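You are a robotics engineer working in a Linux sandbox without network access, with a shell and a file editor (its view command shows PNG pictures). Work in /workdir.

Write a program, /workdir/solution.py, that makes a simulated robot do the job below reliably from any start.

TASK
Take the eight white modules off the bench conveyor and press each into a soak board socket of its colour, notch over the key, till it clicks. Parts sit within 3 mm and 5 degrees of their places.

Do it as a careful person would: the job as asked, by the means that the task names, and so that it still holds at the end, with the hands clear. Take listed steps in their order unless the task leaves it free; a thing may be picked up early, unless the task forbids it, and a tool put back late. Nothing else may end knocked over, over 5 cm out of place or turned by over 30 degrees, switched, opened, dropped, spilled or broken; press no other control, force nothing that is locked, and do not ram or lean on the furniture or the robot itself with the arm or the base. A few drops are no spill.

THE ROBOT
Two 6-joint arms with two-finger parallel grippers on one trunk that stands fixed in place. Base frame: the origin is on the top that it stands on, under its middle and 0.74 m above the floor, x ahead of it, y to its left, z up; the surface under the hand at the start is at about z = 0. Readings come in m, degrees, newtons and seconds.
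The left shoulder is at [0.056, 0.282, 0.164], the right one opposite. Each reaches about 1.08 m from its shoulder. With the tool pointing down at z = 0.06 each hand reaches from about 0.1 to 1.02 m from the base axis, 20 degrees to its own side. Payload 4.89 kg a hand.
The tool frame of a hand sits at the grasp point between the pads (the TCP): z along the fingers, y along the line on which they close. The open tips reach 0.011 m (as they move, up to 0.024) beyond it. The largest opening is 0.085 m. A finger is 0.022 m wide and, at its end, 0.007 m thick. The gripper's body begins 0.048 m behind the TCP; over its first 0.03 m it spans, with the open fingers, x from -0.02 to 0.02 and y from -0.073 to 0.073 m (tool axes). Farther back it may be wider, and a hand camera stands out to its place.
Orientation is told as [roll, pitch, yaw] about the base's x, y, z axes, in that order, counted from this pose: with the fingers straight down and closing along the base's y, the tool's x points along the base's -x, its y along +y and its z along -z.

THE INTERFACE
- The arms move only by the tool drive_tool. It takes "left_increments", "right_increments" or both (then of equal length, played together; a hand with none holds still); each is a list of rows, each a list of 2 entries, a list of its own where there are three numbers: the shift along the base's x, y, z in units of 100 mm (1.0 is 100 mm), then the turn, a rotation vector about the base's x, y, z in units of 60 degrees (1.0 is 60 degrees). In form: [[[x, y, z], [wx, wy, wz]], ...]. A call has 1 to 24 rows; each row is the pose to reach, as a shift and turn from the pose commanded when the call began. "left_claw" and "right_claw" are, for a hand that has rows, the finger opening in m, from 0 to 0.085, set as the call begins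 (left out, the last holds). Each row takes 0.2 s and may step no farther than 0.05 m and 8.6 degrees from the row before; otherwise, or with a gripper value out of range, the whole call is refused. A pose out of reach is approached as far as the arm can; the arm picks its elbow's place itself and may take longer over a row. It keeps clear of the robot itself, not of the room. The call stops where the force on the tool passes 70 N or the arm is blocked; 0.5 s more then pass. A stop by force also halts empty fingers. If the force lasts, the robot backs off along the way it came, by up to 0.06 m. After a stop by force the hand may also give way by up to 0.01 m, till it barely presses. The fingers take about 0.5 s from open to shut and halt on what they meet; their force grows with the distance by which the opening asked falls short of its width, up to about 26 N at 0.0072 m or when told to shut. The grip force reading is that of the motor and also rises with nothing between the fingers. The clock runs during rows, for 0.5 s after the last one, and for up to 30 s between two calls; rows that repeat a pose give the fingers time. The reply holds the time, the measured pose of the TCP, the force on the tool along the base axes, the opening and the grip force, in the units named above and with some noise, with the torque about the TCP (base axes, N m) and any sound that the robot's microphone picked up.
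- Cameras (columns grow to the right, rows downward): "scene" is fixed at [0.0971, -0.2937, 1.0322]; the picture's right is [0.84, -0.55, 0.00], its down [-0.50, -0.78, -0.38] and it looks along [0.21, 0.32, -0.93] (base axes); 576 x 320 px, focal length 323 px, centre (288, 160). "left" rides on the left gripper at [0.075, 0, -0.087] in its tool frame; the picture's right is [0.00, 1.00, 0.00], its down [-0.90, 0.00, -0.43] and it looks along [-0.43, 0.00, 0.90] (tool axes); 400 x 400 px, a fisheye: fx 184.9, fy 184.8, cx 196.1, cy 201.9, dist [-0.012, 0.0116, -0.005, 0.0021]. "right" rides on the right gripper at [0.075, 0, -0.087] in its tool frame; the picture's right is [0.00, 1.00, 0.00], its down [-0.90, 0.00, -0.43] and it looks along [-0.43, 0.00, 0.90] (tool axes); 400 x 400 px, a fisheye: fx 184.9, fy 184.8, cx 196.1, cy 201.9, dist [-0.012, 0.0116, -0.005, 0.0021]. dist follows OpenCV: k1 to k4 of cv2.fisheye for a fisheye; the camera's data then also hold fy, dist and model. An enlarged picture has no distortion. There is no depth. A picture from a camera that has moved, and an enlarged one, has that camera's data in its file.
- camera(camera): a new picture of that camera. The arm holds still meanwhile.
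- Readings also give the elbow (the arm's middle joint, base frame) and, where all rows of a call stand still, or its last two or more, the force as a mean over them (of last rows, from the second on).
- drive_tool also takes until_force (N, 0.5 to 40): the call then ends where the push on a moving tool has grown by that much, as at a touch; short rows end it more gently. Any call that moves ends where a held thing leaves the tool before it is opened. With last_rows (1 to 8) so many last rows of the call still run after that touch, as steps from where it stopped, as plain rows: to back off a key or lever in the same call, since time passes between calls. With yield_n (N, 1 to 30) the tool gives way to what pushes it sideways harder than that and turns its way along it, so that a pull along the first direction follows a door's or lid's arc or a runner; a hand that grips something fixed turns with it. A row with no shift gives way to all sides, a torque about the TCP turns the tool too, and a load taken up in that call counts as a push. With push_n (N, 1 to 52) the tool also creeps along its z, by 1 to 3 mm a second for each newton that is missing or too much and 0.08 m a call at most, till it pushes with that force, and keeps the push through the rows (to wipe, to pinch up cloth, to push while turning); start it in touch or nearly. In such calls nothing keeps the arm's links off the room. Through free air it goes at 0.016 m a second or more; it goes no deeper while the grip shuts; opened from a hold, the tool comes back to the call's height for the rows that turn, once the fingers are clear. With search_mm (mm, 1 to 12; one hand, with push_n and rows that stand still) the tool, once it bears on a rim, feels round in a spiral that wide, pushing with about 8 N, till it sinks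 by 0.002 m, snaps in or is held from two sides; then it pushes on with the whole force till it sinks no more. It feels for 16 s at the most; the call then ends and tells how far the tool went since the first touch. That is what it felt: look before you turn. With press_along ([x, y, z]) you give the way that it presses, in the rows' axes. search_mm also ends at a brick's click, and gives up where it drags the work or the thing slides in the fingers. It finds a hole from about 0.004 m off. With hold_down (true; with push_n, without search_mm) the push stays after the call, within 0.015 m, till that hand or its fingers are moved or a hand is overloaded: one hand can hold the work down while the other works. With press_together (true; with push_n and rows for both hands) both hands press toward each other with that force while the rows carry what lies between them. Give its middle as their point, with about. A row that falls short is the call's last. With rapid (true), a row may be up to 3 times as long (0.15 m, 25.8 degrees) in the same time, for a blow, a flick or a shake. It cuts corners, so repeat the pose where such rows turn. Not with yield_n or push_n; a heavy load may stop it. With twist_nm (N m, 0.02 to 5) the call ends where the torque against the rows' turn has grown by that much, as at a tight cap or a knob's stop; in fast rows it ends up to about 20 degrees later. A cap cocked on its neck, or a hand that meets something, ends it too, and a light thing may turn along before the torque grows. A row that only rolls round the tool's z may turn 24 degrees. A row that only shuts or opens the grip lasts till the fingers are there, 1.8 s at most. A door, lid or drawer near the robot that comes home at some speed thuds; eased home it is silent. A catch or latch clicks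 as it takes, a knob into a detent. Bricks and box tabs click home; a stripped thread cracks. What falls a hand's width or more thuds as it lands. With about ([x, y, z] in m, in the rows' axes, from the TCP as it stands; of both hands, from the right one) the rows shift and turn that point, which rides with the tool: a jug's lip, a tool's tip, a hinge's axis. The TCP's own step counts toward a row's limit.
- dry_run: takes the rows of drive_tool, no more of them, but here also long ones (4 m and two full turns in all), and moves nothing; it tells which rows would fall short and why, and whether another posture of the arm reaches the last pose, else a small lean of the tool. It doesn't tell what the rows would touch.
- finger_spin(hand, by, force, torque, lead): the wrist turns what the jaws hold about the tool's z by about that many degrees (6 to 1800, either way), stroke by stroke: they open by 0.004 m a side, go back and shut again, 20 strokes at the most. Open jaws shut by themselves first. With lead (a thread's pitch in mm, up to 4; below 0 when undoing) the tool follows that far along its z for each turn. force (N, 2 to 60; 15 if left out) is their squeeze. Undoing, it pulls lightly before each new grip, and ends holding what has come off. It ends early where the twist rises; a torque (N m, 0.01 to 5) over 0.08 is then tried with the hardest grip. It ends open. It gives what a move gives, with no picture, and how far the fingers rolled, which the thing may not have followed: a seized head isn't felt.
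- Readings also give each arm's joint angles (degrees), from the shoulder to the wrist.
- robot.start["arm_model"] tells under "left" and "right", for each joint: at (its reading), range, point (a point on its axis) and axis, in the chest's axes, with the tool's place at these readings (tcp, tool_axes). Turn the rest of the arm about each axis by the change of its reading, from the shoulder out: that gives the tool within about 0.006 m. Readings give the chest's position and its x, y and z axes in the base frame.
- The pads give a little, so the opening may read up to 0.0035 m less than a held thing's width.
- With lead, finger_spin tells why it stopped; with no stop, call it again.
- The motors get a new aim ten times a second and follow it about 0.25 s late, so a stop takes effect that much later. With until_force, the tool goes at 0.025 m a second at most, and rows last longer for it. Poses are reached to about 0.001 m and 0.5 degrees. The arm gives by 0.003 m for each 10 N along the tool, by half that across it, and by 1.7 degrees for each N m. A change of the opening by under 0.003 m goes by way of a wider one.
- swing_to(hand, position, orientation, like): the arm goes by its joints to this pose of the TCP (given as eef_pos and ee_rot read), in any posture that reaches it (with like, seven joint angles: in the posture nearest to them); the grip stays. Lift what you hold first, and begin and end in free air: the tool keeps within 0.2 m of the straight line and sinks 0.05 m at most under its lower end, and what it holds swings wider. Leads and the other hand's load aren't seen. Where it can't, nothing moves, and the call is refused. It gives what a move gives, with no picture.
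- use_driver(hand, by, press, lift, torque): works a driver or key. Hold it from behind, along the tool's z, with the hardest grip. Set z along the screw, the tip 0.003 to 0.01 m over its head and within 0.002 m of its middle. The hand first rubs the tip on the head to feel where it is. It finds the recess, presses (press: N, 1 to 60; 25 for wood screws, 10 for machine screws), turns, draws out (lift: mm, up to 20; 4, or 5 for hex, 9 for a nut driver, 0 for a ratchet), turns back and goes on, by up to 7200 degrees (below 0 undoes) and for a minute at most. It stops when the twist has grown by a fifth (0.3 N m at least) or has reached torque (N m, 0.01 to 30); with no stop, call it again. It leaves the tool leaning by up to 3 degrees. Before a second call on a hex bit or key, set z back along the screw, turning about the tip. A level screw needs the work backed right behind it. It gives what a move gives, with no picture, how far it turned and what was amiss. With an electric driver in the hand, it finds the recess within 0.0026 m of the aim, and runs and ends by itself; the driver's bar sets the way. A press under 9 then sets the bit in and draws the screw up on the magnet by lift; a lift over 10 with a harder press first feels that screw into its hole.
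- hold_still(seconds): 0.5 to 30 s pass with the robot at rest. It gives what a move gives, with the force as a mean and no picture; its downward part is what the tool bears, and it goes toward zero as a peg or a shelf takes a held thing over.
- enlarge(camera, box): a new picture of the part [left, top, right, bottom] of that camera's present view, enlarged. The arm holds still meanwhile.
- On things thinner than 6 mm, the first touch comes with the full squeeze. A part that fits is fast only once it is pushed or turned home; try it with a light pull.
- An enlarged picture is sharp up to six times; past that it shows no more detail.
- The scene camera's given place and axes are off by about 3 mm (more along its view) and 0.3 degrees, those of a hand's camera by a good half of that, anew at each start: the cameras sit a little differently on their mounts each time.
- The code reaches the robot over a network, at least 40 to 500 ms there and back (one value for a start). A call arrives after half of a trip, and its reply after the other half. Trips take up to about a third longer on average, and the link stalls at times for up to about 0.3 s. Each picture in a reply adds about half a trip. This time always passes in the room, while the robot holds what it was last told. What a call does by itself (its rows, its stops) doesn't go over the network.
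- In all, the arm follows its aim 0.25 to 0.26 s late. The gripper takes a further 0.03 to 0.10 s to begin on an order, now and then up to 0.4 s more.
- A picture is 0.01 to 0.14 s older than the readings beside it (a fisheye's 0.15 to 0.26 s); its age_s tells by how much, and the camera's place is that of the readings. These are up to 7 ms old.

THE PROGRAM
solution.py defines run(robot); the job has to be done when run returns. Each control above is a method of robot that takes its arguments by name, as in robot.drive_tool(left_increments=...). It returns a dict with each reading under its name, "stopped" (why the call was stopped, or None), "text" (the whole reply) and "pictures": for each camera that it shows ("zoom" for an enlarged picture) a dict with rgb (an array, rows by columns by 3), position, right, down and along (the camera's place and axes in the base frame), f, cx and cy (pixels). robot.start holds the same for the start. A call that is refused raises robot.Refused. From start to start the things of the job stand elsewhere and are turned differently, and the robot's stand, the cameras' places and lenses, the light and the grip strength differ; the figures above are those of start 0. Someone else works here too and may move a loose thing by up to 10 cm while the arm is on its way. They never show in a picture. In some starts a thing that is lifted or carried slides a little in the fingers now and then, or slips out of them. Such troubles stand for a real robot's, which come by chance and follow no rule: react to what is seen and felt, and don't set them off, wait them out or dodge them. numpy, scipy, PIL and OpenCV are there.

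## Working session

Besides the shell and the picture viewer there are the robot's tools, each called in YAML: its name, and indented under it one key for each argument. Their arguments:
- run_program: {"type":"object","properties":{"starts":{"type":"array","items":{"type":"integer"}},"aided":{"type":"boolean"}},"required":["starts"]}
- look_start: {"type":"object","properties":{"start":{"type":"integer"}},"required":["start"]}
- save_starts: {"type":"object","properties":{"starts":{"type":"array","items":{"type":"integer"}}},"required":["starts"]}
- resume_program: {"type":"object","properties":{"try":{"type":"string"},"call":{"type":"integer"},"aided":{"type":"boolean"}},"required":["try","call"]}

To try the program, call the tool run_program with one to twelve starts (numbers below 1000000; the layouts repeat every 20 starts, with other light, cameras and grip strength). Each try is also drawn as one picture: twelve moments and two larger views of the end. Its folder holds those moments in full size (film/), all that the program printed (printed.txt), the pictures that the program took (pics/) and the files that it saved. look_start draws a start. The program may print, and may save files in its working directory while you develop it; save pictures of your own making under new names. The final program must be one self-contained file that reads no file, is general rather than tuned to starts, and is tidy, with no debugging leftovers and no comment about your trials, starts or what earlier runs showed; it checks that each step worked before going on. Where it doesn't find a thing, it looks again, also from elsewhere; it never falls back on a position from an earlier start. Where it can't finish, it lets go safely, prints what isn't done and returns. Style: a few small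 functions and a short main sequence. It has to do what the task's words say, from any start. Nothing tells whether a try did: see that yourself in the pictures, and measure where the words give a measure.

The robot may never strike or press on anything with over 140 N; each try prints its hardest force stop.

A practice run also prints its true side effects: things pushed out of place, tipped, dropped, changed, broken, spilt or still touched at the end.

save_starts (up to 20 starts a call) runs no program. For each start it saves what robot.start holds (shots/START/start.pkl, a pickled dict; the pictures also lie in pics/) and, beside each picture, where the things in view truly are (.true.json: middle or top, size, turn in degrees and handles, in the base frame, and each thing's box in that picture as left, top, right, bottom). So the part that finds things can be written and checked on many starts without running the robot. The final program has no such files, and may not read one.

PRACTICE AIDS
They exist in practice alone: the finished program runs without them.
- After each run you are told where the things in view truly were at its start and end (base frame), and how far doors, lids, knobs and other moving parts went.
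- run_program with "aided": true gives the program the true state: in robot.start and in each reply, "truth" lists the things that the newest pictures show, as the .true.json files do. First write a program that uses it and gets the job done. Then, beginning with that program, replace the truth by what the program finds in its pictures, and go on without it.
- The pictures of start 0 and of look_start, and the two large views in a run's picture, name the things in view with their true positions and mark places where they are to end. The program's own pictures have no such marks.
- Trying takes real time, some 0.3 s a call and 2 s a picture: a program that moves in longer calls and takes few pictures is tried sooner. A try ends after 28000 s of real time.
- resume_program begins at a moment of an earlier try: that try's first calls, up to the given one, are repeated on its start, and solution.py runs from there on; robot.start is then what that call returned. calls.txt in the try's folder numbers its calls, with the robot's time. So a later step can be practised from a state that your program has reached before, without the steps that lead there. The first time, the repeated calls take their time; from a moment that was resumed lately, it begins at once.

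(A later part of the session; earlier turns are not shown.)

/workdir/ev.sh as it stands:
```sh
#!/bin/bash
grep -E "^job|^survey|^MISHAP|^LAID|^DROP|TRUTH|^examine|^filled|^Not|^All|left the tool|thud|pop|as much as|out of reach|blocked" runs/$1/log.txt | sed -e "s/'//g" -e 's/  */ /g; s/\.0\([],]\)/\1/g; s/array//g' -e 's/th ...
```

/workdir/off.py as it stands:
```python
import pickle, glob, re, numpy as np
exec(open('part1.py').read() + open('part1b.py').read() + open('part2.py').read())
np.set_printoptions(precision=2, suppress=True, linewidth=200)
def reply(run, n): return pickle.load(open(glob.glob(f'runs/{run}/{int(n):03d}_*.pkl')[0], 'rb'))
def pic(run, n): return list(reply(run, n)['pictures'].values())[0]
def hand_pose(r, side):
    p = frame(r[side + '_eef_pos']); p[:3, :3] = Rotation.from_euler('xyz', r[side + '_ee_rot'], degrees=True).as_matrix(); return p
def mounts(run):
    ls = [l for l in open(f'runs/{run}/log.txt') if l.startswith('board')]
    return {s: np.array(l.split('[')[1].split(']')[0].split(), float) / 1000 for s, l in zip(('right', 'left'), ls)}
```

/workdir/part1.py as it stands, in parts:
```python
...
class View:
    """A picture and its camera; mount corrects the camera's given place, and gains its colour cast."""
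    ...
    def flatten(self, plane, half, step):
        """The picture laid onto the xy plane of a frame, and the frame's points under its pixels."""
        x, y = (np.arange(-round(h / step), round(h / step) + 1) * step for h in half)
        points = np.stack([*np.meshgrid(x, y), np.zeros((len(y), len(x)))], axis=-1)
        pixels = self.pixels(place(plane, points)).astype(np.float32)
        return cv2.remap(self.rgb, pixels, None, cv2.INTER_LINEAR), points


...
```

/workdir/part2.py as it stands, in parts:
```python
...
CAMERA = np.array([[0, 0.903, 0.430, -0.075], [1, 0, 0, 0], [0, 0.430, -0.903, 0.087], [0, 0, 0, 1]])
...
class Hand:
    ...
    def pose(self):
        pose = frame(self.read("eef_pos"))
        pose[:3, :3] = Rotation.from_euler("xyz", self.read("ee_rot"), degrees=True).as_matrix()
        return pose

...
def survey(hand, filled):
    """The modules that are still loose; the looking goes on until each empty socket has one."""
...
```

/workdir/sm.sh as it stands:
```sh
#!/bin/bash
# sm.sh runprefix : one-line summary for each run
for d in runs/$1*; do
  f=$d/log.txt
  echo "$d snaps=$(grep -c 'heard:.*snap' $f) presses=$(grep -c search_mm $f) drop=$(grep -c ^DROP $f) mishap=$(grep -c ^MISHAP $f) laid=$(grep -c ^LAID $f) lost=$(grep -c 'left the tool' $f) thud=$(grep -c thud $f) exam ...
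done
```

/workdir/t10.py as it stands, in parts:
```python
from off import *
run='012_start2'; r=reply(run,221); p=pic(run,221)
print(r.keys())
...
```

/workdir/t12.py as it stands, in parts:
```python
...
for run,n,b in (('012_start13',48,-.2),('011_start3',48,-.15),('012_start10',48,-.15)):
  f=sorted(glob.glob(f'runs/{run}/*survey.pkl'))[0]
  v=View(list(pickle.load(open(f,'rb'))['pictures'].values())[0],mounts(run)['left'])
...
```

```bash
cd /workdir; ./sm.sh 013; for s in 16 18 19; do echo == $s; ./ev.sh 013_start$s 230 | grep -v "^job [a-z]* [0-9]"; done
```

```text
runs/013_start15 snaps=7 presses=7 drop=3 mishap=3 laid=4 lost=0 thud=0 examine=78 reach=5 UF=4 blocked=0
runs/013_start16 snaps=8 presses=8 drop=3 mishap=3 laid=2 lost=0 thud=0 examine=4 reach=2 UF=2 blocked=0
runs/013_start17 snaps=8 presses=8 drop=3 mishap=21 laid=8 lost=2 thud=1 examine=85 reach=11 UF=16 blocked=0
runs/013_start18 snaps=8 presses=8 drop=3 mishap=3 laid=3 lost=0 thud=0 examine=2 reach=8 UF=2 blocked=1
runs/013_start19 snaps=8 presses=8 drop=3 mishap=3 laid=1 lost=0 thud=0 examine=3 reach=1 UF=1 blocked=0
runs/013_start2 snaps=6 presses=6 drop=2 mishap=3 laid=0 lost=0 thud=0 examine=15 reach=10 UF=0 blocked=0
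== 16
survey [(blue, [300, 299, 73], 96, 1), (green, [232, 336, 74], 44, 2), (purple, [314, 90, 73], -19, 0), (orange, [227, 255, 74], -88, 5), (blue, [231, 120, 74], -38, 3), (purple, [284, -12, 73], -153, 2), (orange, [289, 217, 72], 
DROP blue [ 245.6 -311.2 124.5] [ 0.1 0.1 -80.4]
MISHAP
survey [(blue, [301, 299, 73], 96, 1), (green, [232, 336, 74], 44, 2), (orange, [227, 255, 73], -88, 5), (orange, [289, 218, 73], 88, 1), (green, [355, 172, 74], -139, 2), (blue, [250, -309, 62], -81, 0)]
DROP green [ 282.2 -180.3 129.7] [ 2.4 6. 75.2]
MISHAP
 TRUTH [0.321, -0.206, 0.049] tilt 180 turn None
190 t=286.7 l survey>travel>move {left_claw: 0.085} p=[ 368. -415.9 166.1] r=[-0.2, 0, 0.1] F=[0.2, -0.6, 0.7] w=0.0853 left hand out of reach, approached as far as the arm can: row 14 (row 14: joint 3 at its end (1 is at the shou
examine [ 320.77 -206.14 50.87] 3 1.4109320232504379 (([ 321.93, -205.77, 50. ]), ([ 0.42, 0.97, -172.56]))
survey [(blue, [300, 299, 74], 96, 1), (green, [232, 336, 74], 44, 2), (orange, [227, 255, 74], -88, 5), (orange, [289, 218, 72], 88, 1), (None, [322, -206, 37], -173, 179)]
DROP orange [276.8 51.4 130. ] [18.2 -5.8 25.6]
MISHAP
253 t=378.2 l survey>travel>move {left_claw: 0.085} p=[ 370.1 -415.7 163. ] r=[-0.1, -0.3, 0.1] F=[-0.4, -0.1, -1] w=0.0851 left hand out of reach, approached as far as the arm can: row 14 (row 14: joint 3 at its end (1 is at the 
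examine [ 320.61 -206.05 51.48] 3 1.4083845529786683 (([ 321.87, -205.77, 49.28]), ([ 0.51, 2.4 , -172.38]))
survey [(orange, [267, 72, 74], 42, 1), (blue, [300, 299, 73], 96, 1), (green, [232, 335, 74], 44, 2), (orange, [227, 255, 74], -88, 5), (None, [322, -206, 36], -172, 178)]
examine [ 319.16 -206.14 52.48] 3 1.4202336779780202 (([ 320.26, -205.74, 50.03]), ([ -0.65, 1.51, -172.21]))
survey [(green, [231, 335, 74], 44, 2), (None, [321, -206, 37], -172, 178)]
job None None [180. 30. 90.]
LAID
 TRUTH [0.285, 0.061, 0.065] tilt 90 turn None
examine [283.78 60.59 67.33] 3 1.4821531355909023 (([284.68, 60.96, 65.83]), ([91.05, 0.4 , -1.95]))
survey [(green, [285, 74, 66], -2, 89)]
job green None [ 0. 60. -90.]
LAID
survey [(green, [283, 61, 74], 0, 1)]
filled {0, 1, 2, 3, 4, 5, 6, 7}
== 18
survey [(orange, [229, 395, 75], 115, 5), (green, [311, 173, 74], -86, 2), (blue, [247, 211, 74], -173, 2), (orange, [297, 356, 74], 111, 0), (purple, [235, 108, 74], 125, 3), (purple, [315, 76, 73], 78, 1), (blue, [232, 275, 75],
DROP purple [241.9 24.2 131.8] [-0.6 7. 7.3]
MISHAP
 TRUTH [0.237, 0.035, 0.072] tilt 25 turn None
survey [(orange, [229, 396, 75], 116, 4), (green, [311, 173, 74], -85, 1), (orange, [297, 356, 73], 111, 0), (blue, [247, 211, 73], -174, 2), (purple, [237, 40, 83], -151, 25), (blue, [233, 274, 75], 179, 2), (green, [329, 267, 73
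DROP green [325. 56.4 148.6] [ 18.6 -12.3 -87. ]
MISHAP
 TRUTH [0.333, 0.047, 0.068] tilt 18 turn None
 TRUTH [0.237, 0.035, 0.072] tilt 25 turn None
 TRUTH [0.333, 0.047, 0.068] tilt 18 turn None
survey [(orange, [229, 396, 75], 116, 4), (orange, [297, 355, 73], 111, 0), (purple, [236, 41, 83], -150, 24), (blue, [232, 275, 74], 179, 3), (green, [333, 50, 79], -92, 21)]
 TRUTH [0.237, 0.035, 0.072] tilt 25 turn None
 TRUTH [0.333, 0.047, 0.068] tilt 18 turn None
 TRUTH [0.237, 0.035, 0.072] tilt 25 turn None
 TRUTH [0.333, 0.047, 0.068] tilt 18 turn None
 TRUTH [0.237, 0.035, 0.072] tilt 25 turn None
 TRUTH [0.333, 0.047, 0.068] tilt 18 turn None
 TRUTH [0.237, 0.035, 0.072] tilt 25 turn None
 TRUTH [0.333, 0.047, 0.068] tilt 18 turn None
 TRUTH [0.237, 0.035, 0.072] tilt 25 turn None
 TRUTH [0.333, 0.047, 0.068] tilt 18 turn None
survey [(orange, [228, 395, 75], 116, 4), (purple, [236, 39, 84], -150, 24), (blue, [232, 273, 76], 179, 2), (green, [333, 49, 80], -91, 21)]
 TRUTH [0.237, 0.035, 0.072] tilt 25 turn None
 TRUTH [0.333, 0.047, 0.068] tilt 18 turn None
DROP blue [ 308.2 -103.5 148.2] [-28.4 28.1 70.5]
MISHAP
 TRUTH [0.312, -0.182, 0.049] tilt 180 turn None
 TRUTH [0.237, 0.035, 0.072] tilt 25 turn None
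 TRUTH [0.333, 0.047, 0.068] tilt 18 turn None
 TRUTH [0.312, -0.182, 0.049] tilt 180 turn None
 TRUTH [0.237, 0.035, 0.072] tilt 25 turn None
 TRUTH [0.333, 0.047, 0.068] tilt 18 turn None
 TRUTH [0.312, -0.182, 0.049] tilt 180 turn None
 TRUTH [0.237, 0.035, 0.072] tilt 25 turn None
 TRUTH [0.333, 0.047, 0.068] tilt 18 turn None
 TRUTH [0.312, -0.182, 0.049] tilt 180 turn None
 TRUTH [0.237, 0.035, 0.072] tilt 25 turn None
 TRUTH [0.333, 0.047, 0.068] tilt 18 turn None
 TRUTH [0.312, -0.182, 0.049] tilt 180 turn None
 TRUTH [0.237, 0.035, 0.072] tilt 25 turn None
 TRUTH [0.333, 0.047, 0.068] tilt 18 turn None
 TRUTH [0.312, -0.182, 0.049] tilt 180 turn None
 TRUTH [0.237, 0.035, 0.072] tilt 25 turn None
 TRUTH [0.333, 0.047, 0.068] tilt 18 turn None
 TRUTH [0.312, -0.182, 0.049] tilt 180 turn None
 TRUTH [0.237, 0.035, 0.072] tilt 25 turn None
 TRUTH [0.333, 0.047, 0.068] tilt 18 turn None
 TRUTH [0.312, -0.182, 0.049] tilt 180 turn None
 TRUTH [0.237, 0.035, 0.072] tilt 25 turn None
 TRUTH [0.333, 0.047, 0.068] tilt 18 turn None
 TRUTH [0.312, -0.182, 0.049] tilt 180 turn None
 TRUTH [0.237, 0.035, 0.072] tilt 25 turn None
 TRUTH [0.333, 0.047, 0.068] tilt 18 turn None
 TRUTH [0.312, -0.182, 0.049] tilt 180 turn None
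 TRUTH [0.237, 0.035, 0.072] tilt 25 turn None
 TRUTH [0.333, 0.047, 0.068] tilt 18 turn None
250 t=349.4 r survey>travel>move {right_claw: 0.085} p=[365.4 418. 163.8] r=[0.4, -0.2, 0.2] F=[0.7, -0.3, 0.1] w=0.085 right hand out of reach, approached as far as the arm can: row 14 (row 14: joint 3 at its end (1 is at the sho
 TRUTH [0.312, -0.182, 0.049] tilt 180 turn None
 TRUTH [0.237, 0.035, 0.072] tilt 25 turn None
 TRUTH [0.333, 0.047, 0.068] tilt 18 turn None
 TRUTH [0.312, -0.182, 0.049] tilt 180 turn None
 TRUTH [0.237, 0.035, 0.072] tilt 25 turn None
 TRUTH [0.333, 0.047, 0.068] tilt 18 turn None
 TRUTH [0.312, -0.182, 0.049] tilt 180 turn None
 TRUTH [0.237, 0.035, 0.072] tilt 25 turn None
 TRUTH [0.333, 0.047, 0.068] tilt 18 turn None
 TRUTH [0.312, -0.182, 0.049] tilt 180 turn None
 TRUTH [0.237, 0.035, 0.072] tilt 25 turn None
 TRUTH [0.333, 0.047, 0.068] tilt 18 turn None
examine [ 310.66 -182.53 51.42] 3 1.4078526145561456 (([ 311.35, -181.58, 51.3 ]), ([-0.92, -0.22, 97.91]))
survey [(purple, [236, 40, 83], -151, 28), (orange, [228, 394, 75], 116, 4), (green, [332, 51, 81], -92, 21), (None, [312, -182, 38], 98, 179)]
 TRUTH [0.312, -0.182, 0.049] tilt 180 turn None
 TRUTH [0.237, 0.035, 0.072] tilt 25 turn None
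 TRUTH [0.333, 0.047, 0.068] tilt 18 turn None
 TRUTH [0.312, -0.182, 0.049] tilt 180 turn None
 TRUTH [0.237, 0.035, 0.072] tilt 25 turn None
 TRUTH [0.333, 0.047, 0.068] tilt 18 turn None
 TRUTH [0.312, -0.182, 0.049] tilt 180 turn None
 TRUTH [0.237, 0.035, 0.072] tilt 25 turn None
 TRUTH [0.333, 0.047, 0.068] tilt 18 turn None
 TRUTH [0.312, -0.182, 0.049] tilt 180 turn None
 TRUTH [0.237, 0.035, 0.072] tilt 25 turn None
 TRUTH [0.333, 0.047, 0.068] tilt 18 turn None
 TRUTH [0.312, -0.182, 0.049] tilt 180 turn None
 TRUTH [0.333, 0.047, 0.068] tilt 18 turn None
 TRUTH [0.312, -0.182, 0.049] tilt 180 turn None
 TRUTH [0.333, 0.047, 0.068] tilt 18 turn None
job None None [180. 30. 0.]
LAID
320 t=461.6 r travel>rise>move p=[285.6 208.2 104.3] r=[0, 60, 89.9] F=[-0.4, -0.2, 0.3] w=0.0449 right hand out of reach, approached as far as the arm can: row 1 (row 1: joint 3 at its end (1 is at the shoulder); short by 0.028 m
 TRUTH [0.285, 0.158, 0.074] tilt 90 turn None
 TRUTH [0.333, 0.047, 0.068] tilt 18 turn None
322 t=462.8 r travel>rise>move p=[284.8 207. 113.8] r=[-0.1, 59.8, 89.9] F=[0.6, 0.4, 0.3] w=0.0449 right hand out of reach, approached as far as the arm can: row 1 (row 1: joint 3 at its end (1 is at the shoulder); short by 0.018
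 TRUTH [0.285, 0.158, 0.074] tilt 90 turn None
 TRUTH [0.333, 0.047, 0.068] tilt 18 turn None
324 t=464.0 r travel>rise>move p=[284.9 205.9 124.5] r=[-0.2, 59.7, 89.9] F=[-0.3, -0.1, 0.6] w=0.0449 right hand out of reach, approached as far as the arm can: row 1 (row 1: joint 3 at its end (1 is at the shoulder); short by 0.
 TRUTH [0.285, 0.158, 0.074] tilt 90 turn None
 TRUTH [0.333, 0.047, 0.068] tilt 18 turn None
326 t=465.1 r travel>rise>move p=[284.6 204.7 133.2] r=[-0.3, 59.4, 89.8] F=[-0.3, 0.9, 0.7] w=0.0449 right hand out of reach, approached as far as the arm can: row 1 (row 1: joint 3 at its end (1 is at the shoulder); short by 0.0
 TRUTH [0.285, 0.158, 0.074] tilt 90 turn None
 TRUTH [0.333, 0.047, 0.068] tilt 18 turn None
328 t=466.3 r travel>rise>move p=[283.9 203.7 141.7] r=[-0.5, 59.2, 89.7] F=[-0.3, -0.1, 0.2] w=0.0449 right hand out of reach, approached as far as the arm can: row 1 (row 1: joint 3 at its end (1 is at the shoulder); short by 0.
 TRUTH [0.285, 0.158, 0.074] tilt 90 turn None
 TRUTH [0.333, 0.047, 0.068] tilt 18 turn None
330 t=467.5 r travel>rise>move p=[284. 201.7 150.9] r=[-0.5, 59.1, 89.8] F=[0.8, 0.7, 0.8] w=0.0449 right hand out of reach, approached as far as the arm can: row 1 (row 1: joint 3 at its end (1 is at the shoulder); short by 0.01 
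 TRUTH [0.285, 0.158, 0.074] tilt 90 turn None
 TRUTH [0.333, 0.047, 0.068] tilt 18 turn None
 TRUTH [0.285, 0.158, 0.074] tilt 90 turn None
 TRUTH [0.333, 0.047, 0.068] tilt 18 turn None
 TRUTH [0.285, 0.158, 0.074] tilt 90 turn None
 TRUTH [0.333, 0.047, 0.068] tilt 18 turn None
 TRUTH [0.285, 0.158, 0.074] tilt 90 turn None
 TRUTH [0.333, 0.047, 0.068] tilt 18 turn None
 TRUTH [0.285, 0.158, 0.074] tilt 90 turn None
 TRUTH [0.333, 0.047, 0.068] tilt 18 turn None
348 t=493.3 r survey>travel>move {right_claw: 0.085} p=[366.9 418. 163.7] r=[0.4, -0.1, -0.1] F=[-0.1, -0.1, 0.2] w=0.085 right hand out of reach, approached as far as the arm can: row 14 (row 14: joint 3 at its end (1 is at the s
 TRUTH [0.285, 0.158, 0.074] tilt 90 turn None
 TRUTH [0.333, 0.047, 0.068] tilt 18 turn None
 TRUTH [0.285, 0.158, 0.074] tilt 90 turn None
 TRUTH [0.333, 0.047, 0.068] tilt 18 turn None
 TRUTH [0.285, 0.158, 0.074] tilt 90 turn None
 TRUTH [0.333, 0.047, 0.068] tilt 18 turn None
 TRUTH [0.285, 0.158, 0.074] tilt 90 turn None
 TRUTH [0.333, 0.047, 0.068] tilt 18 turn None
examine [283.77 144.52 81.69] 3 1.5180182604286536 (([284.47, 158.03, 74.67]), ([-178.44, -89.16, 86.84]))
survey [(green, [332, 48, 79], -91, 20), (blue, [284, 145, 75], -93, 89)]
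job blue None [ 0. 60. 180.]
LAID
survey [(blue, [284, 160, 74], 89, 1), (green, [333, 49, 79], -92, 22)]
job green None [ 0. 0. 90.]
LAID
survey [(green, [285, 160, 74], -90, 3)]
filled {0, 1, 2, 3, 4, 5, 6, 7}
== 19
survey [(orange, [232, 315, 77], -90, 5), (orange, [298, 254, 75], 41, 0), (blue, [249, 117, 74], 123, 1), (purple, [252, 4, 75], -86, 1), (purple, [329, 91, 74], 97, 3), (green, [302, 374, 73], -150, 2), (blue, [319, -24, 74], -4
DROP purple [301.2 -5.9 133.5] [-21.7 -9.4 -21. ]
MISHAP
survey [(orange, [232, 314, 76], -90, 2), (blue, [248, 117, 74], 123, 1), (orange, [298, 253, 74], 41, 2), (green, [302, 374, 73], -149, 2), (purple, [303, -21, 72], 165, 3), (green, [343, 167, 75], -113, 2)]
DROP orange [266.1 -78.8 130.4] [ 18.2 28. -38. ]
MISHAP
 TRUTH [0.285, -0.041, 0.065] tilt 90 turn None
216 t=296.9 l survey>travel>move {left_claw: 0.085} p=[ 369.4 -415.6 164.9] r=[-0.2, -0.2, 0.3] F=[-0.4, -0.1, 0] w=0.0848 left hand out of reach, approached as far as the arm can: row 14 (row 14: joint 3 at its end (1 is at the s
examine [284.68 -41.78 66.11] 3 1.4403824101288816 (([284.72, -41.26, 65.65]), ([ 90.58, -0.95, 145.97]))
survey [(orange, [232, 314, 76], -90, 3), (green, [302, 372, 74], -149, 3), (orange, [292, -30, 66], -34, 91)]
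examine [283.82 -42.32 65.31] 3 1.453806991234148 (([284.16, -41.76, 65.42]), ([ 90.37, 0.03, 145.92]))
survey [(orange, [231, 313, 75], -90, 3), (orange, [291, -31, 65], -34, 90)]
DROP orange [240.6 9.8 136.6] [ 10.2 36.4 -86.4]
MISHAP
examine [283.35 -42.12 65.96] 3 1.4311231152537793 (([283.87, -41.63, 65.32]), ([ 90.5 , -0.63, 145.82]))
survey [(orange, [263, 42, 74], -114, 2), (orange, [291, -31, 65], -34, 90)]
job orange None [ 0. 60. -90.]
LAID
survey [(orange, [281, 60, 74], 0, 4)]
filled {0, 1, 2, 3, 4, 5, 6, 7}
```

```bash
cd /workdir && for s in 15 17 2; do echo == $s; ./ev.sh 013_start$s 200 | grep -v "^job [a-z]* [0-9]" | awk '!(/^examine/ && ++e>14) && !(/TRUTH/ && seen[$0]++)' | head -50; done
```

```text
== 15
survey [(blue, [291, 82, 73], -161, 1), (green, [262, 320, 73], 70, 1), (purple, [250, -15, 73], -112, 1), (blue, [333, 320, 72], -114, 2), (orange, [292, 227, 72], 120, 2), (purple, [331, 2, 70], -97
DROP purple [ 253.8 -173.4 128.4] [-22.1 -16.8 93. ]
MISHAP
 TRUTH [0.257, -0.114, 0.019] tilt 91 turn None
114 t=161.8 l survey>travel>move {left_claw: 0.085} p=[ 368. -415.6 164.4] r=[-0.1, -0.1, 0.3] F=[0.1, -0.5, 0.2] w=0.0849 left hand out of reach, approached as far as the arm can: row 14 (row 14: joi
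examine [ 255.52 -118.11 23.04] 3 1.3056928447478782 (([ 255.33, -114.59, 18.46]), ([89.97, 3.64, 97.57]))
survey [(green, [262, 320, 73], 70, 1), (blue, [291, 81, 72], -160, 1), (orange, [270, 157, 73], -165, 2), (green, [357, 144, 73], 165, 2), (blue, [333, 319, 72], -113, 2), (orange, [291, 227, 73], 12
DROP blue [ 260.9 -272.4 129.3] [22.1 -2.5 69.8]
MISHAP
 TRUTH [0.074, -0.19, 0.017] tilt 90 turn None
177 t=243.0 l survey>travel>move {left_claw: 0.085} p=[ 369.4 -415.8 164.1] r=[-0.2, -0.1, 0.2] F=[-1, -0.4, -0.4] w=0.0846 left hand out of reach, approached as far as the arm can: row 14 (row 14: jo
examine [ 255.35 -117.52 23.07] 3 1.3105811202340811 (([ 255.24, -114.51, 18.22]), ([90.83, 3.9 , 97.55]))
examine [196.9 -18.19 29.72] 3 0.7548896644170603 (([182.51, -19.61, 31.93]), ([ -9.46, -14.47, -87.66]))
examine [172.24 -8.87 37.06] 3 0.74684088687405 (([176.3 , -15.03, 37.5 ]), ([18.56, 1.15, 2.76]))
examine [ 253.69 -470.5 19.08] 0 0 []
examine [172.83 64.71 41.86] 3 0.7526949399839582 (([176.48, 43.82, 33.83]), ([-21.33, 1.69, -2.25]))
survey [(green, [262, 320, 74], 70, 1), (orange, [270, 157, 73], -165, 2), (green, [357, 144, 74], 165, 2), (blue, [333, 320, 73], -114, 2), (orange, [292, 227, 72], 120, 1), (None, [268, -113, 18], 9
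DROP orange [ 318.2 -353.7 129.1] [-15.7 13.2 75.4]
MISHAP
 TRUTH [0.285, -0.439, 0.044] tilt 160 turn None
323 t=447.6 l survey>travel>move {left_claw: 0.085} p=[ 369.1 -416.5 162. ] r=[-0.1, -0.2, 0.4] F=[1.1, -0.6, -0.3] w=0.0847 left hand out of reach, approached as far as the arm can: row 14 (row 14: j
examine [ 284.37 -440.91 42.95] 1 1.4033947979321821 (([ 283.73, -439.15, 46.33]), ([-18.83, 0.21, -89.42]))
examine [ 255.13 -117.19 23.01] 3 1.304766252729822 (([ 255.48, -113.95, 18.87]), ([89.53, 1.54, 96.73]))
examine [196.94 -17.72 29.23] 3 0.7368948935629974 (([173.41, -23.43, 13.97]), ([-10.47, -14.22, -89.18]))
examine [175.8 24.34 47.66] 3 0.7709278277557231 (([175.56, 2.61, 25.04]), ([-23.15, 3.1 , -0.54]))
examine [198.52 66.31 33.47] 3 0.8208609808204416 (([179.02, 50.56, 8.92]), ([10.16, 21.2 , 92.56]))
examine [174.84 -27.16 45.28] 3 0.7237076931122092 (([175.89, -29.34, 38.64]), ([-20.86, 2.39, -0.91]))
survey [(green, [262, 320, 73], 70, 1), (blue, [333, 319, 73], -114, 2), (None, [280, -439, 34], -89, 161), (purple, [268, -112, 19], 97, 90)]
examine [ 256.94 -118.49 26.23] 3 1.2724616541708624 (([ 256.46, -115.2 , 20.22]), ([90.35, 4.66, 96.82]))
examine [ 285.01 -440.27 44.91] 3 1.2344220305546012 (([ 285.44, -439.83, 45.64]), ([20.49, -1.39, 89.07]))
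survey [(purple, [269, -114, 20], 97, 90), (None, [281, -439, 33], 89, 159)]
job purple None [ 90. 0. 180.]
LAID
 TRUTH [0.294, 0.059, 0.065] tilt 90 turn None
survey [(purple, [294, 70, 66], 180, 90), (None, [281, -440, 34], 91, 158)]
job purple None [-0. 60. 90.]
LAID
survey [(purple, [287, 58, 74], 179, 4), (None, [281, -440, 34], 90, 159)]
job None None [180. 15. 90.]
LAID
 TRUTH [0.287, 0.058, 0.065] tilt 90 turn None
survey [(orange, [287, 70, 66], 180, 90)]
job orange None [-0. 60. 90.]
LAID
survey [(orange, [285, 59, 75], 179, 5)]
1266 t=1839.4 l survey>travel>move {left_claw: 0.085} p=[ 369.3 -416.6 163.5] r=[-0.3, -0.1, -0.1] F=[0.5, -0.2, -0.2] w=0.0852 left hand out of reach, approached as far as the arm can: row 14 (row 14
survey []
survey []
1511 t=2197.3 l survey>travel>move {left_claw: 0.085} p=[ 367.6 -416.8 163.1] r=[-0.2, 0.1, 0.3] F=[0.9, -0.4, -0.4] w=0.0852 left hand out of reach, approached as far as the arm can: row 14 (row 14: 
survey []
== 17
survey [(purple, [274, 322, 74], 88, 2), (blue, [263, 107, 73], -125, 2), (blue, [224, 348, 74], -88, 5), (green, [338, 310, 75], 7, 3), (orange, [341, 66, 75], 0, 3), (purple, [227, -17, 74], 21, 3),
DROP orange [ 328.2 -249.2 129.8] [ 4.4 -14.4 -60.4]
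MISHAP
 TRUTH [0.413, -0.262, 0.013] tilt 180 turn None
examine [ 242.28 -159.86 82.3 ] 3 0.666748400170286 (([ 215.58, -173.86, 91.85]), ([16.55, -0.95, 89.91]))
survey [(purple, [273, 321, 74], 88, 1), (green, [263, 180, 74], 84, 1), (blue, [263, 107, 73], -125, 2), (blue, [224, 346, 75], -89, 5), (green, [338, 309, 75], 7, 3), (orange, [242, -160, 95], 92, 2
MISHAP
168 t=220.8 l survey>travel>move {left_claw: 0.085} p=[ 369.4 -415.9 164. ] r=[-0.3, 0.1, -0.4] F=[-0.1, -0.4, 0.6] w=0.0844 left hand out of reach, approached as far as the arm can: row 14 (row 14: j
examine [ 411.07 -262.68 14.99] 3 1.3188265288656817 (([ 411.92, -261.01, 15.02]), ([ -2.25, -0.55, -129.19]))
survey [(purple, [273, 321, 74], 88, 1), (green, [263, 180, 74], 83, 2), (blue, [263, 107, 73], -125, 2), (blue, [223, 346, 75], -89, 5), (green, [338, 309, 74], 7, 3), (None, [411, -261, 2], -129, 17
examine [177.19 26.59 49.95] 3 0.7011706729411319 (([160.4 , 30.55, 49.45]), ([ 1.67, 29.2 , -178.79]))
examine [174.61 80.23 44.36] 3 0.6494668566961579 (([151.42, 68.96, 50.83]), ([ -5.7 , -27.51, 0.01]))
examine [160.13 -2.82 17.1 ] 3 0.6809756685955818 (([158.63, -5.21, -8.83]), ([-42.15, 1.99, 0.09]))
examine [164.09 46.16 3.3 ] 3 0.7043983964546493 (([169.93, 39.33, 4.97]), ([-21.76, 2.1 , 1.19]))
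survey [(purple, [273, 319, 75], 89, 2), (blue, [222, 345, 75], -89, 3)]
340 t=457.8 r do_job>pick>move {until_force: 6} p=[274. 319.6 89.9] err=[ 0.65 -0.19 5.12] r=[-0.3, -0.2, 88.2] F=[-0.1, 0.6, 1] w=0.0451 stopped in row 1 (right hand): UF
MISHAP
examine [176.23 29.23 47.18] 3 0.7008913501743684 (([162.17, 22.68, 51.89]), ([ 0.98, 25.27, 179.46]))
examine [172.33 110.39 38.33] 3 0.7006269517963752 (([165.72, 88.54, 42.03]), ([ 86.3 , -25.76, -0.24]))
examine [177.92 69.38 58.49] 3 0.6983725970415396 (([152.02, 48.67, 74. ]), ([ 84.39, -23.95, 2.13]))
examine [160.76 -6.35 19.32] 3 0.6980471319746974 (([158.35, -8.3 , -11.72]), ([-42.37, 0.95, 0.03]))
examine [165.17 60.52 9.04] 3 0.6674128072953041 (([169.65, 39.64, 5.92]), ([46.22, 0.68, -0.07]))
survey [(purple, [273, 319, 74], 89, 1), (blue, [223, 345, 74], -89, 4)]
448 t=599.6 r do_job>pick>move {until_force: 6} p=[273.9 320.2 89.4] err=[ 0.27 -0.07 4.45] r=[-0.2, -0.2, -91.6] F=[0.3, 0.1, -0.3] w=0.0453 stopped in row 1 (right hand): UF
MISHAP
examine [160.49 -3.33 19.63] 3 0.68928196951221 (([158.59, -4.64, -9.25]), ([44.19, 1.71, -0.44]))
examine [168.29 79.16 29.11] 3 0.6600816846595557 (([168.79, 68.16, 5.56]), ([-41.95, 1.32, 0.32]))
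examine [178.18 84.4 54.46] 3 0.6425180825896787 (([171.14, 83.83, 48.45]), ([ 0.26, 5.24, -0.54]))
survey [(purple, [273, 319, 75], 89, 2), (blue, [222, 345, 74], -89, 3)]
569 t=755.1 r do_job>pick>move {until_force: 6} p=[273.4 311.8 88.6] err=[ 0.54 -2.16 4.56] r=[-0.1, -15.1, 88.2] F=[1.5, 0.2, 0.9] w=0.0452 stopped in row 1 (right hand): UF
MISHAP
survey [(purple, [273, 320, 75], 89, 2), (blue, [222, 346, 75], -89, 4)]
652 t=861.2 r do_job>pick>move {until_force: 6} p=[274.7 313. 88.4] err=[ 1.28 -1.14 4.16] r=[0, 14.7, -91.6] F=[0.7, 0.4, 0.3] w=0.0453 stopped in row 1 (right hand): UF
MISHAP
survey [(purple, [273, 320, 75], 88, 2), (blue, [222, 347, 75], -89, 4)]
747 t=984.8 r do_job>pick>move {until_force: 6} p=[224.7 347.6 92.4] err=[0.14 1.54 5.85] r=[-5.4, -0.3, -88.3] F=[-0.7, -0.8, 0.4] w=0.0454 stopped in row 1 (right hand): UF
MISHAP
survey [(purple, [273, 319, 75], 89, 1), (blue, [222, 346, 75], -89, 4)]
828 t=1084.3 r do_job>pick>move {until_force: 6} p=[224.8 346.3 92.3] err=[0.9 0.18 6.76] r=[5, -0.5, 91.6] F=[-0.1, -0.1, 0.8] w=0.045 stopped in row 1 (right hand): UF
MISHAP
survey [(purple, [273, 319, 74], 88, 3), (blue, [222, 346, 74], -89, 4)]
936 t=1223.4 r do_job>pick>move {until_force: 6} p=[273.5 327.9 90.8] err=[0.18 2.07 6.13] r=[-0.3, 15, 88] F=[0.4, 1.2, 0] w=0.0451 stopped in row 1 (right hand): UF
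MISHAP
survey [(purple, [273, 319, 75], 88, 2), (blue, [222, 346, 75], -89, 4)]
1032 t=1349.8 r do_job>pick>move {until_force: 6} p=[273.5 328.4 90.5] err=[-0.65 2.4 6.31] r=[-0.4, -14.9, -91.9] F=[1.6, 1, 1] w=0.0454 stopped in row 1 (right hand): UF
MISHAP
1066 t=1390.5 l survey>travel>move {left_claw: 0.085} p=[ 367.9 -416.6 163.8] r=[-0.2, -0.1, 0] F=[0, -0.5, 0.7] w=0.0848 left hand out of reach, approached as far as the arm can: row 14 (row 14: join
survey [(purple, [274, 321, 75], 88, 1), (blue, [223, 348, 75], -89, 5), (None, [412, -261, 1], -130, 178)]
1097 t=1433.0 l do_job>pick>move {until_force: 6} p=[226.1 338.8 93.8] err=[ 1.29 -2.74 9.78] r=[5.5, -14.9, 89.4] F=[0.5, -0.4, 1.2] w=0.0447 stopped in row 1 (left hand): UF
MISHAP
== 2
survey [(blue, [264, 89, 74], -1, 2), (green, [270, 251, 74], 161, 1), (orange, [282, 378, 75], 135, 1), (purple, [238, 3, 71], 25, 2), (orange, [359, 243, 77], -127, 5), (blue, [241, 164, 74], -14, 2
MISHAP
survey [(green, [270, 251, 73], 161, 5), (blue, [264, 4, 73], -10, 4), (orange, [282, 378, 75], 135, 2), (orange, [359, 243, 77], -127, 5), (blue, [242, 165, 74], -13, 3), (green, [327, 168, 73], -81,
DROP blue [ 248.5 -405.5 133.5] [-18.8 -14.6 -87.1]
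MISHAP
 TRUTH [0.186, -0.399, 0.026] tilt 30 turn None
survey [(blue, [241, 163, 75], -14, 2), (green, [270, 251, 73], 161, 1), (orange, [282, 378, 74], 135, 2), (green, [325, 166, 75], -80, 2), (orange, [359, 243, 77], -127, 5), (blue, [180, -397, 38], -
DROP blue [ 246.2 -274.9 132.5] [ 1.5 34.5 -71.9]
MISHAP
 TRUTH [0.15, -0.315, 0.013] tilt 180 turn None
193 t=235.0 l survey>travel>move {left_claw: 0.085} p=[ 369.1 -415.7 164.6] r=[-0.3, 0, -0.2] F=[-0.4, -0.1, -0.2] w=0.0849 left hand out of reach, approached as far as the arm can: row 14 (row 14: jo
203 t=250.7 l look_again>travel>move p=[ 194.4 -385.5 159.9] r=[0.1, 0.2, 0.1] F=[-0.6, -0.1, 0.2] w=0.0849 left hand out of reach, approached as far as the arm can: row 14 (row 14: the arm would meet
examine [ 146.35 -312.53 17.49] 2 1.424899636592082 (([ 149.93, -313.74, 19.65]), ([ -3.05, -23.4 , -103.47]))
survey [(orange, [281, 377, 74], 135, 2), (green, [270, 252, 74], 161, 1), (green, [326, 168, 72], -81, 2), (orange, [359, 244, 78], -127, 5), (blue, [179, -397, 38], -127, 31), (None, [148, -319, 8],
347 t=434.5 r look_again>travel>move p=[ 227.5 -297.7 130.6] r=[0.3, -0.1, -0.2] F=[-0.1, -0.3, -0.3] w=0.0851 right hand out of reach, approached as far as the arm can: row 11 (row 11: the arm would 
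examine [199.63 -17.51 32.19] 3 0.6864783821329503 (([184.65, -14.21, 57.32]), ([-12.5 , -5.7 , 90.37]))
examine [170.98 85.35 34.38] 3 0.6172478280943726 (([149.01, 67.27, 42.49]), ([ -2.41, -26.84, 0.19]))
examine [181.5 85.11 64.36] 3 0.6683868578280835 (([154.65, 79.58, 64.16]), ([ -6.09, -26.11, 0.22]))
examine [172.85 112.66 41.11] 3 0.6138182446848257 (([149.23, 99.12, 42.86]), ([ -4.05, -26.16, 0.7 ]))
survey [(blue, [179, -399, 37], -126, 30)]
462 t=548.6 l survey>travel>move {left_claw: 0.085} p=[ 367.1 -416.8 162.7] r=[-0.1, -0.1, -0.4] F=[-0.7, 0.1, 0.3] w=0.0849 left hand out of reach, approached as far as the arm can: row 14 (row 14: j
466 t=555.8 l look_again>travel>move p=[ 205.2 -344.8 126.2] r=[0.1, 0.1, 0.1] F=[-1, 0.2, -0.5] w=0.0849 left hand out of reach, approached as far as the arm can: row 12 (row 12: the arm would meet t
470 t=562.6 l look_again>travel>move p=[ 211.2 -354.8 126.2] r=[0.1, -0.4, 0.1] F=[0.5, 0.2, -0.5] w=0.0849 left hand out of reach, approached as far as the arm can: row 13 (row 13: the arm would meet
survey [(blue, [180, -398, 38], -127, 30), (blue, [179, -398, 37], -127, 30)]
511 t=606.9 r look_again>travel>move p=[ 228.7 -298.4 131.6] r=[0.2, -0.3, 0] F=[-0.7, -0.6, 0.1] w=0.0851 right hand out of reach, approached as far as the arm can: row 11 (row 11: the arm would meet
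examine [177.17 106.31 50.14] 3 0.6503841064605241 (([162.08, 89.93, 46.35]), ([ -6.02, -28.92, 0.34]))
examine [176.54 84.98 48.86] 3 0.6408639020970383 (([180.08, 68.29, 64.89]), ([ -47.07, -48.27, -124.41]))
examine [198.17 -17.22 30. ] 3 0.7094076256163392 (([184.14, -15.08, 40.59]), ([13.23, 26.68, 96.11]))
examine [176.67 56.06 49.6 ] 3 0.6611812454516667 (([156.98, 49.37, 54.2 ]), ([ -0.45, -29.67, 0.06]))
examine [166.49 53.64 14.77] 3 0.5852628618038672 (([139.6 , 54.28, 4.13]), ([ -1.18, -20.99, -0.57]))
survey [(blue, [179, -399, 37], -126, 30)]
639 t=739.5 l survey>travel>move {left_claw: 0.085} p=[ 368.3 -415.7 165.4] r=[-0.2, -0.1, -0.2] F=[-0.4, -0.2, 0.7] w=0.0849 left hand out of reach, approached as far as the arm can: row 14 (row 14: 
649 t=754.3 l look_again>travel>move p=[ 204.9 -347.1 127.5] r=[0.1, -0.2, -0.2] F=[1, 0.3, -0.2] w=0.0849 left hand out of reach, approached as far as the arm can: row 12 (row 12: the arm would meet 
examine [ 148.79 -312.56 18.36] 2 1.374531154607714 (([ 150.34, -313.33, 17.25]), ([ 2.53, 21.27, 77.57]))
survey [(blue, [179, -397, 37], -127, 31), (None, [149, -318, 5], 78, 159)]
751 t=823.4 r look_again>travel>move p=[ 227.9 -298.8 132.2] r=[0, -0.1, -0.2] F=[0.8, 0, 0.7] w=0.0851 right hand out of reach, approached as far as the arm can: row 11 (row 11: the arm would meet th
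examine [198.86 -19.61 30.51] 3 0.7024502564232821 (([184.53, -14.04, 58.49]), ([ 13.73, 8.39, -90.12]))
examine [177.94 63.81 56.04] 3 0.6682065459946952 (([153.86, 63.53, 61.24]), ([ 1.78, -28.57, 1.17]))
examine [171.45 82.02 36.31] 3 0.6195447204125025 (([147.19, 69.75, 46.6 ]), ([ -0.27, -26.58, 0.29]))
survey [(blue, [179, -399, 37], -126, 30)]
filled {1, 2, 3, 4, 6, 7}
```

```bash
cd /workdir && cat > t14.py <<'EOF'
from off import *
ims=[]
for run,n,side in (('012_start2',221,'right'),('013_start17',None,'left')):
    p=pic(run,n) if n else list(pickle.load(open(sorted(glob.glob(f'runs/{run}/*survey.pkl'))[0],'rb'))['pictures'].values())[0]
    v=View(p,mounts(run)[side]); H=View(p).pose@np.linalg.inv(CAMERA)
    pl=H@np.array([[0,0,1,-0.011],[1,0,0,0],[0,1,0,0.01],[0,0,0,1.]])
    fl,_=v.flatten(pl,(0.08,0.04),0.000125); fl=(255*(fl/255.)**0.6).astype(np.uint8)
    for x in range(-70,80,10): cv2.line(fl,(640+x*8,0),(640+x*8,640),(255,0,0)); cv2.putText(fl,str(x),(640+x*8,12),0,.4,(255,0,0))
    for z in range(-20,50,10): cv2.line(fl,(0,240+z*8),(1280,240+z*8),(255,0,0)); cv2.putText(fl,str(z),(2,238+z*8),0,.4,(255,0,0))
    ims.append(fl[:480])
cv2.imwrite('v/a.png',np.vstack(ims)[...,::-1])
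EOF
python t14.py
```

```text
(no output)
```

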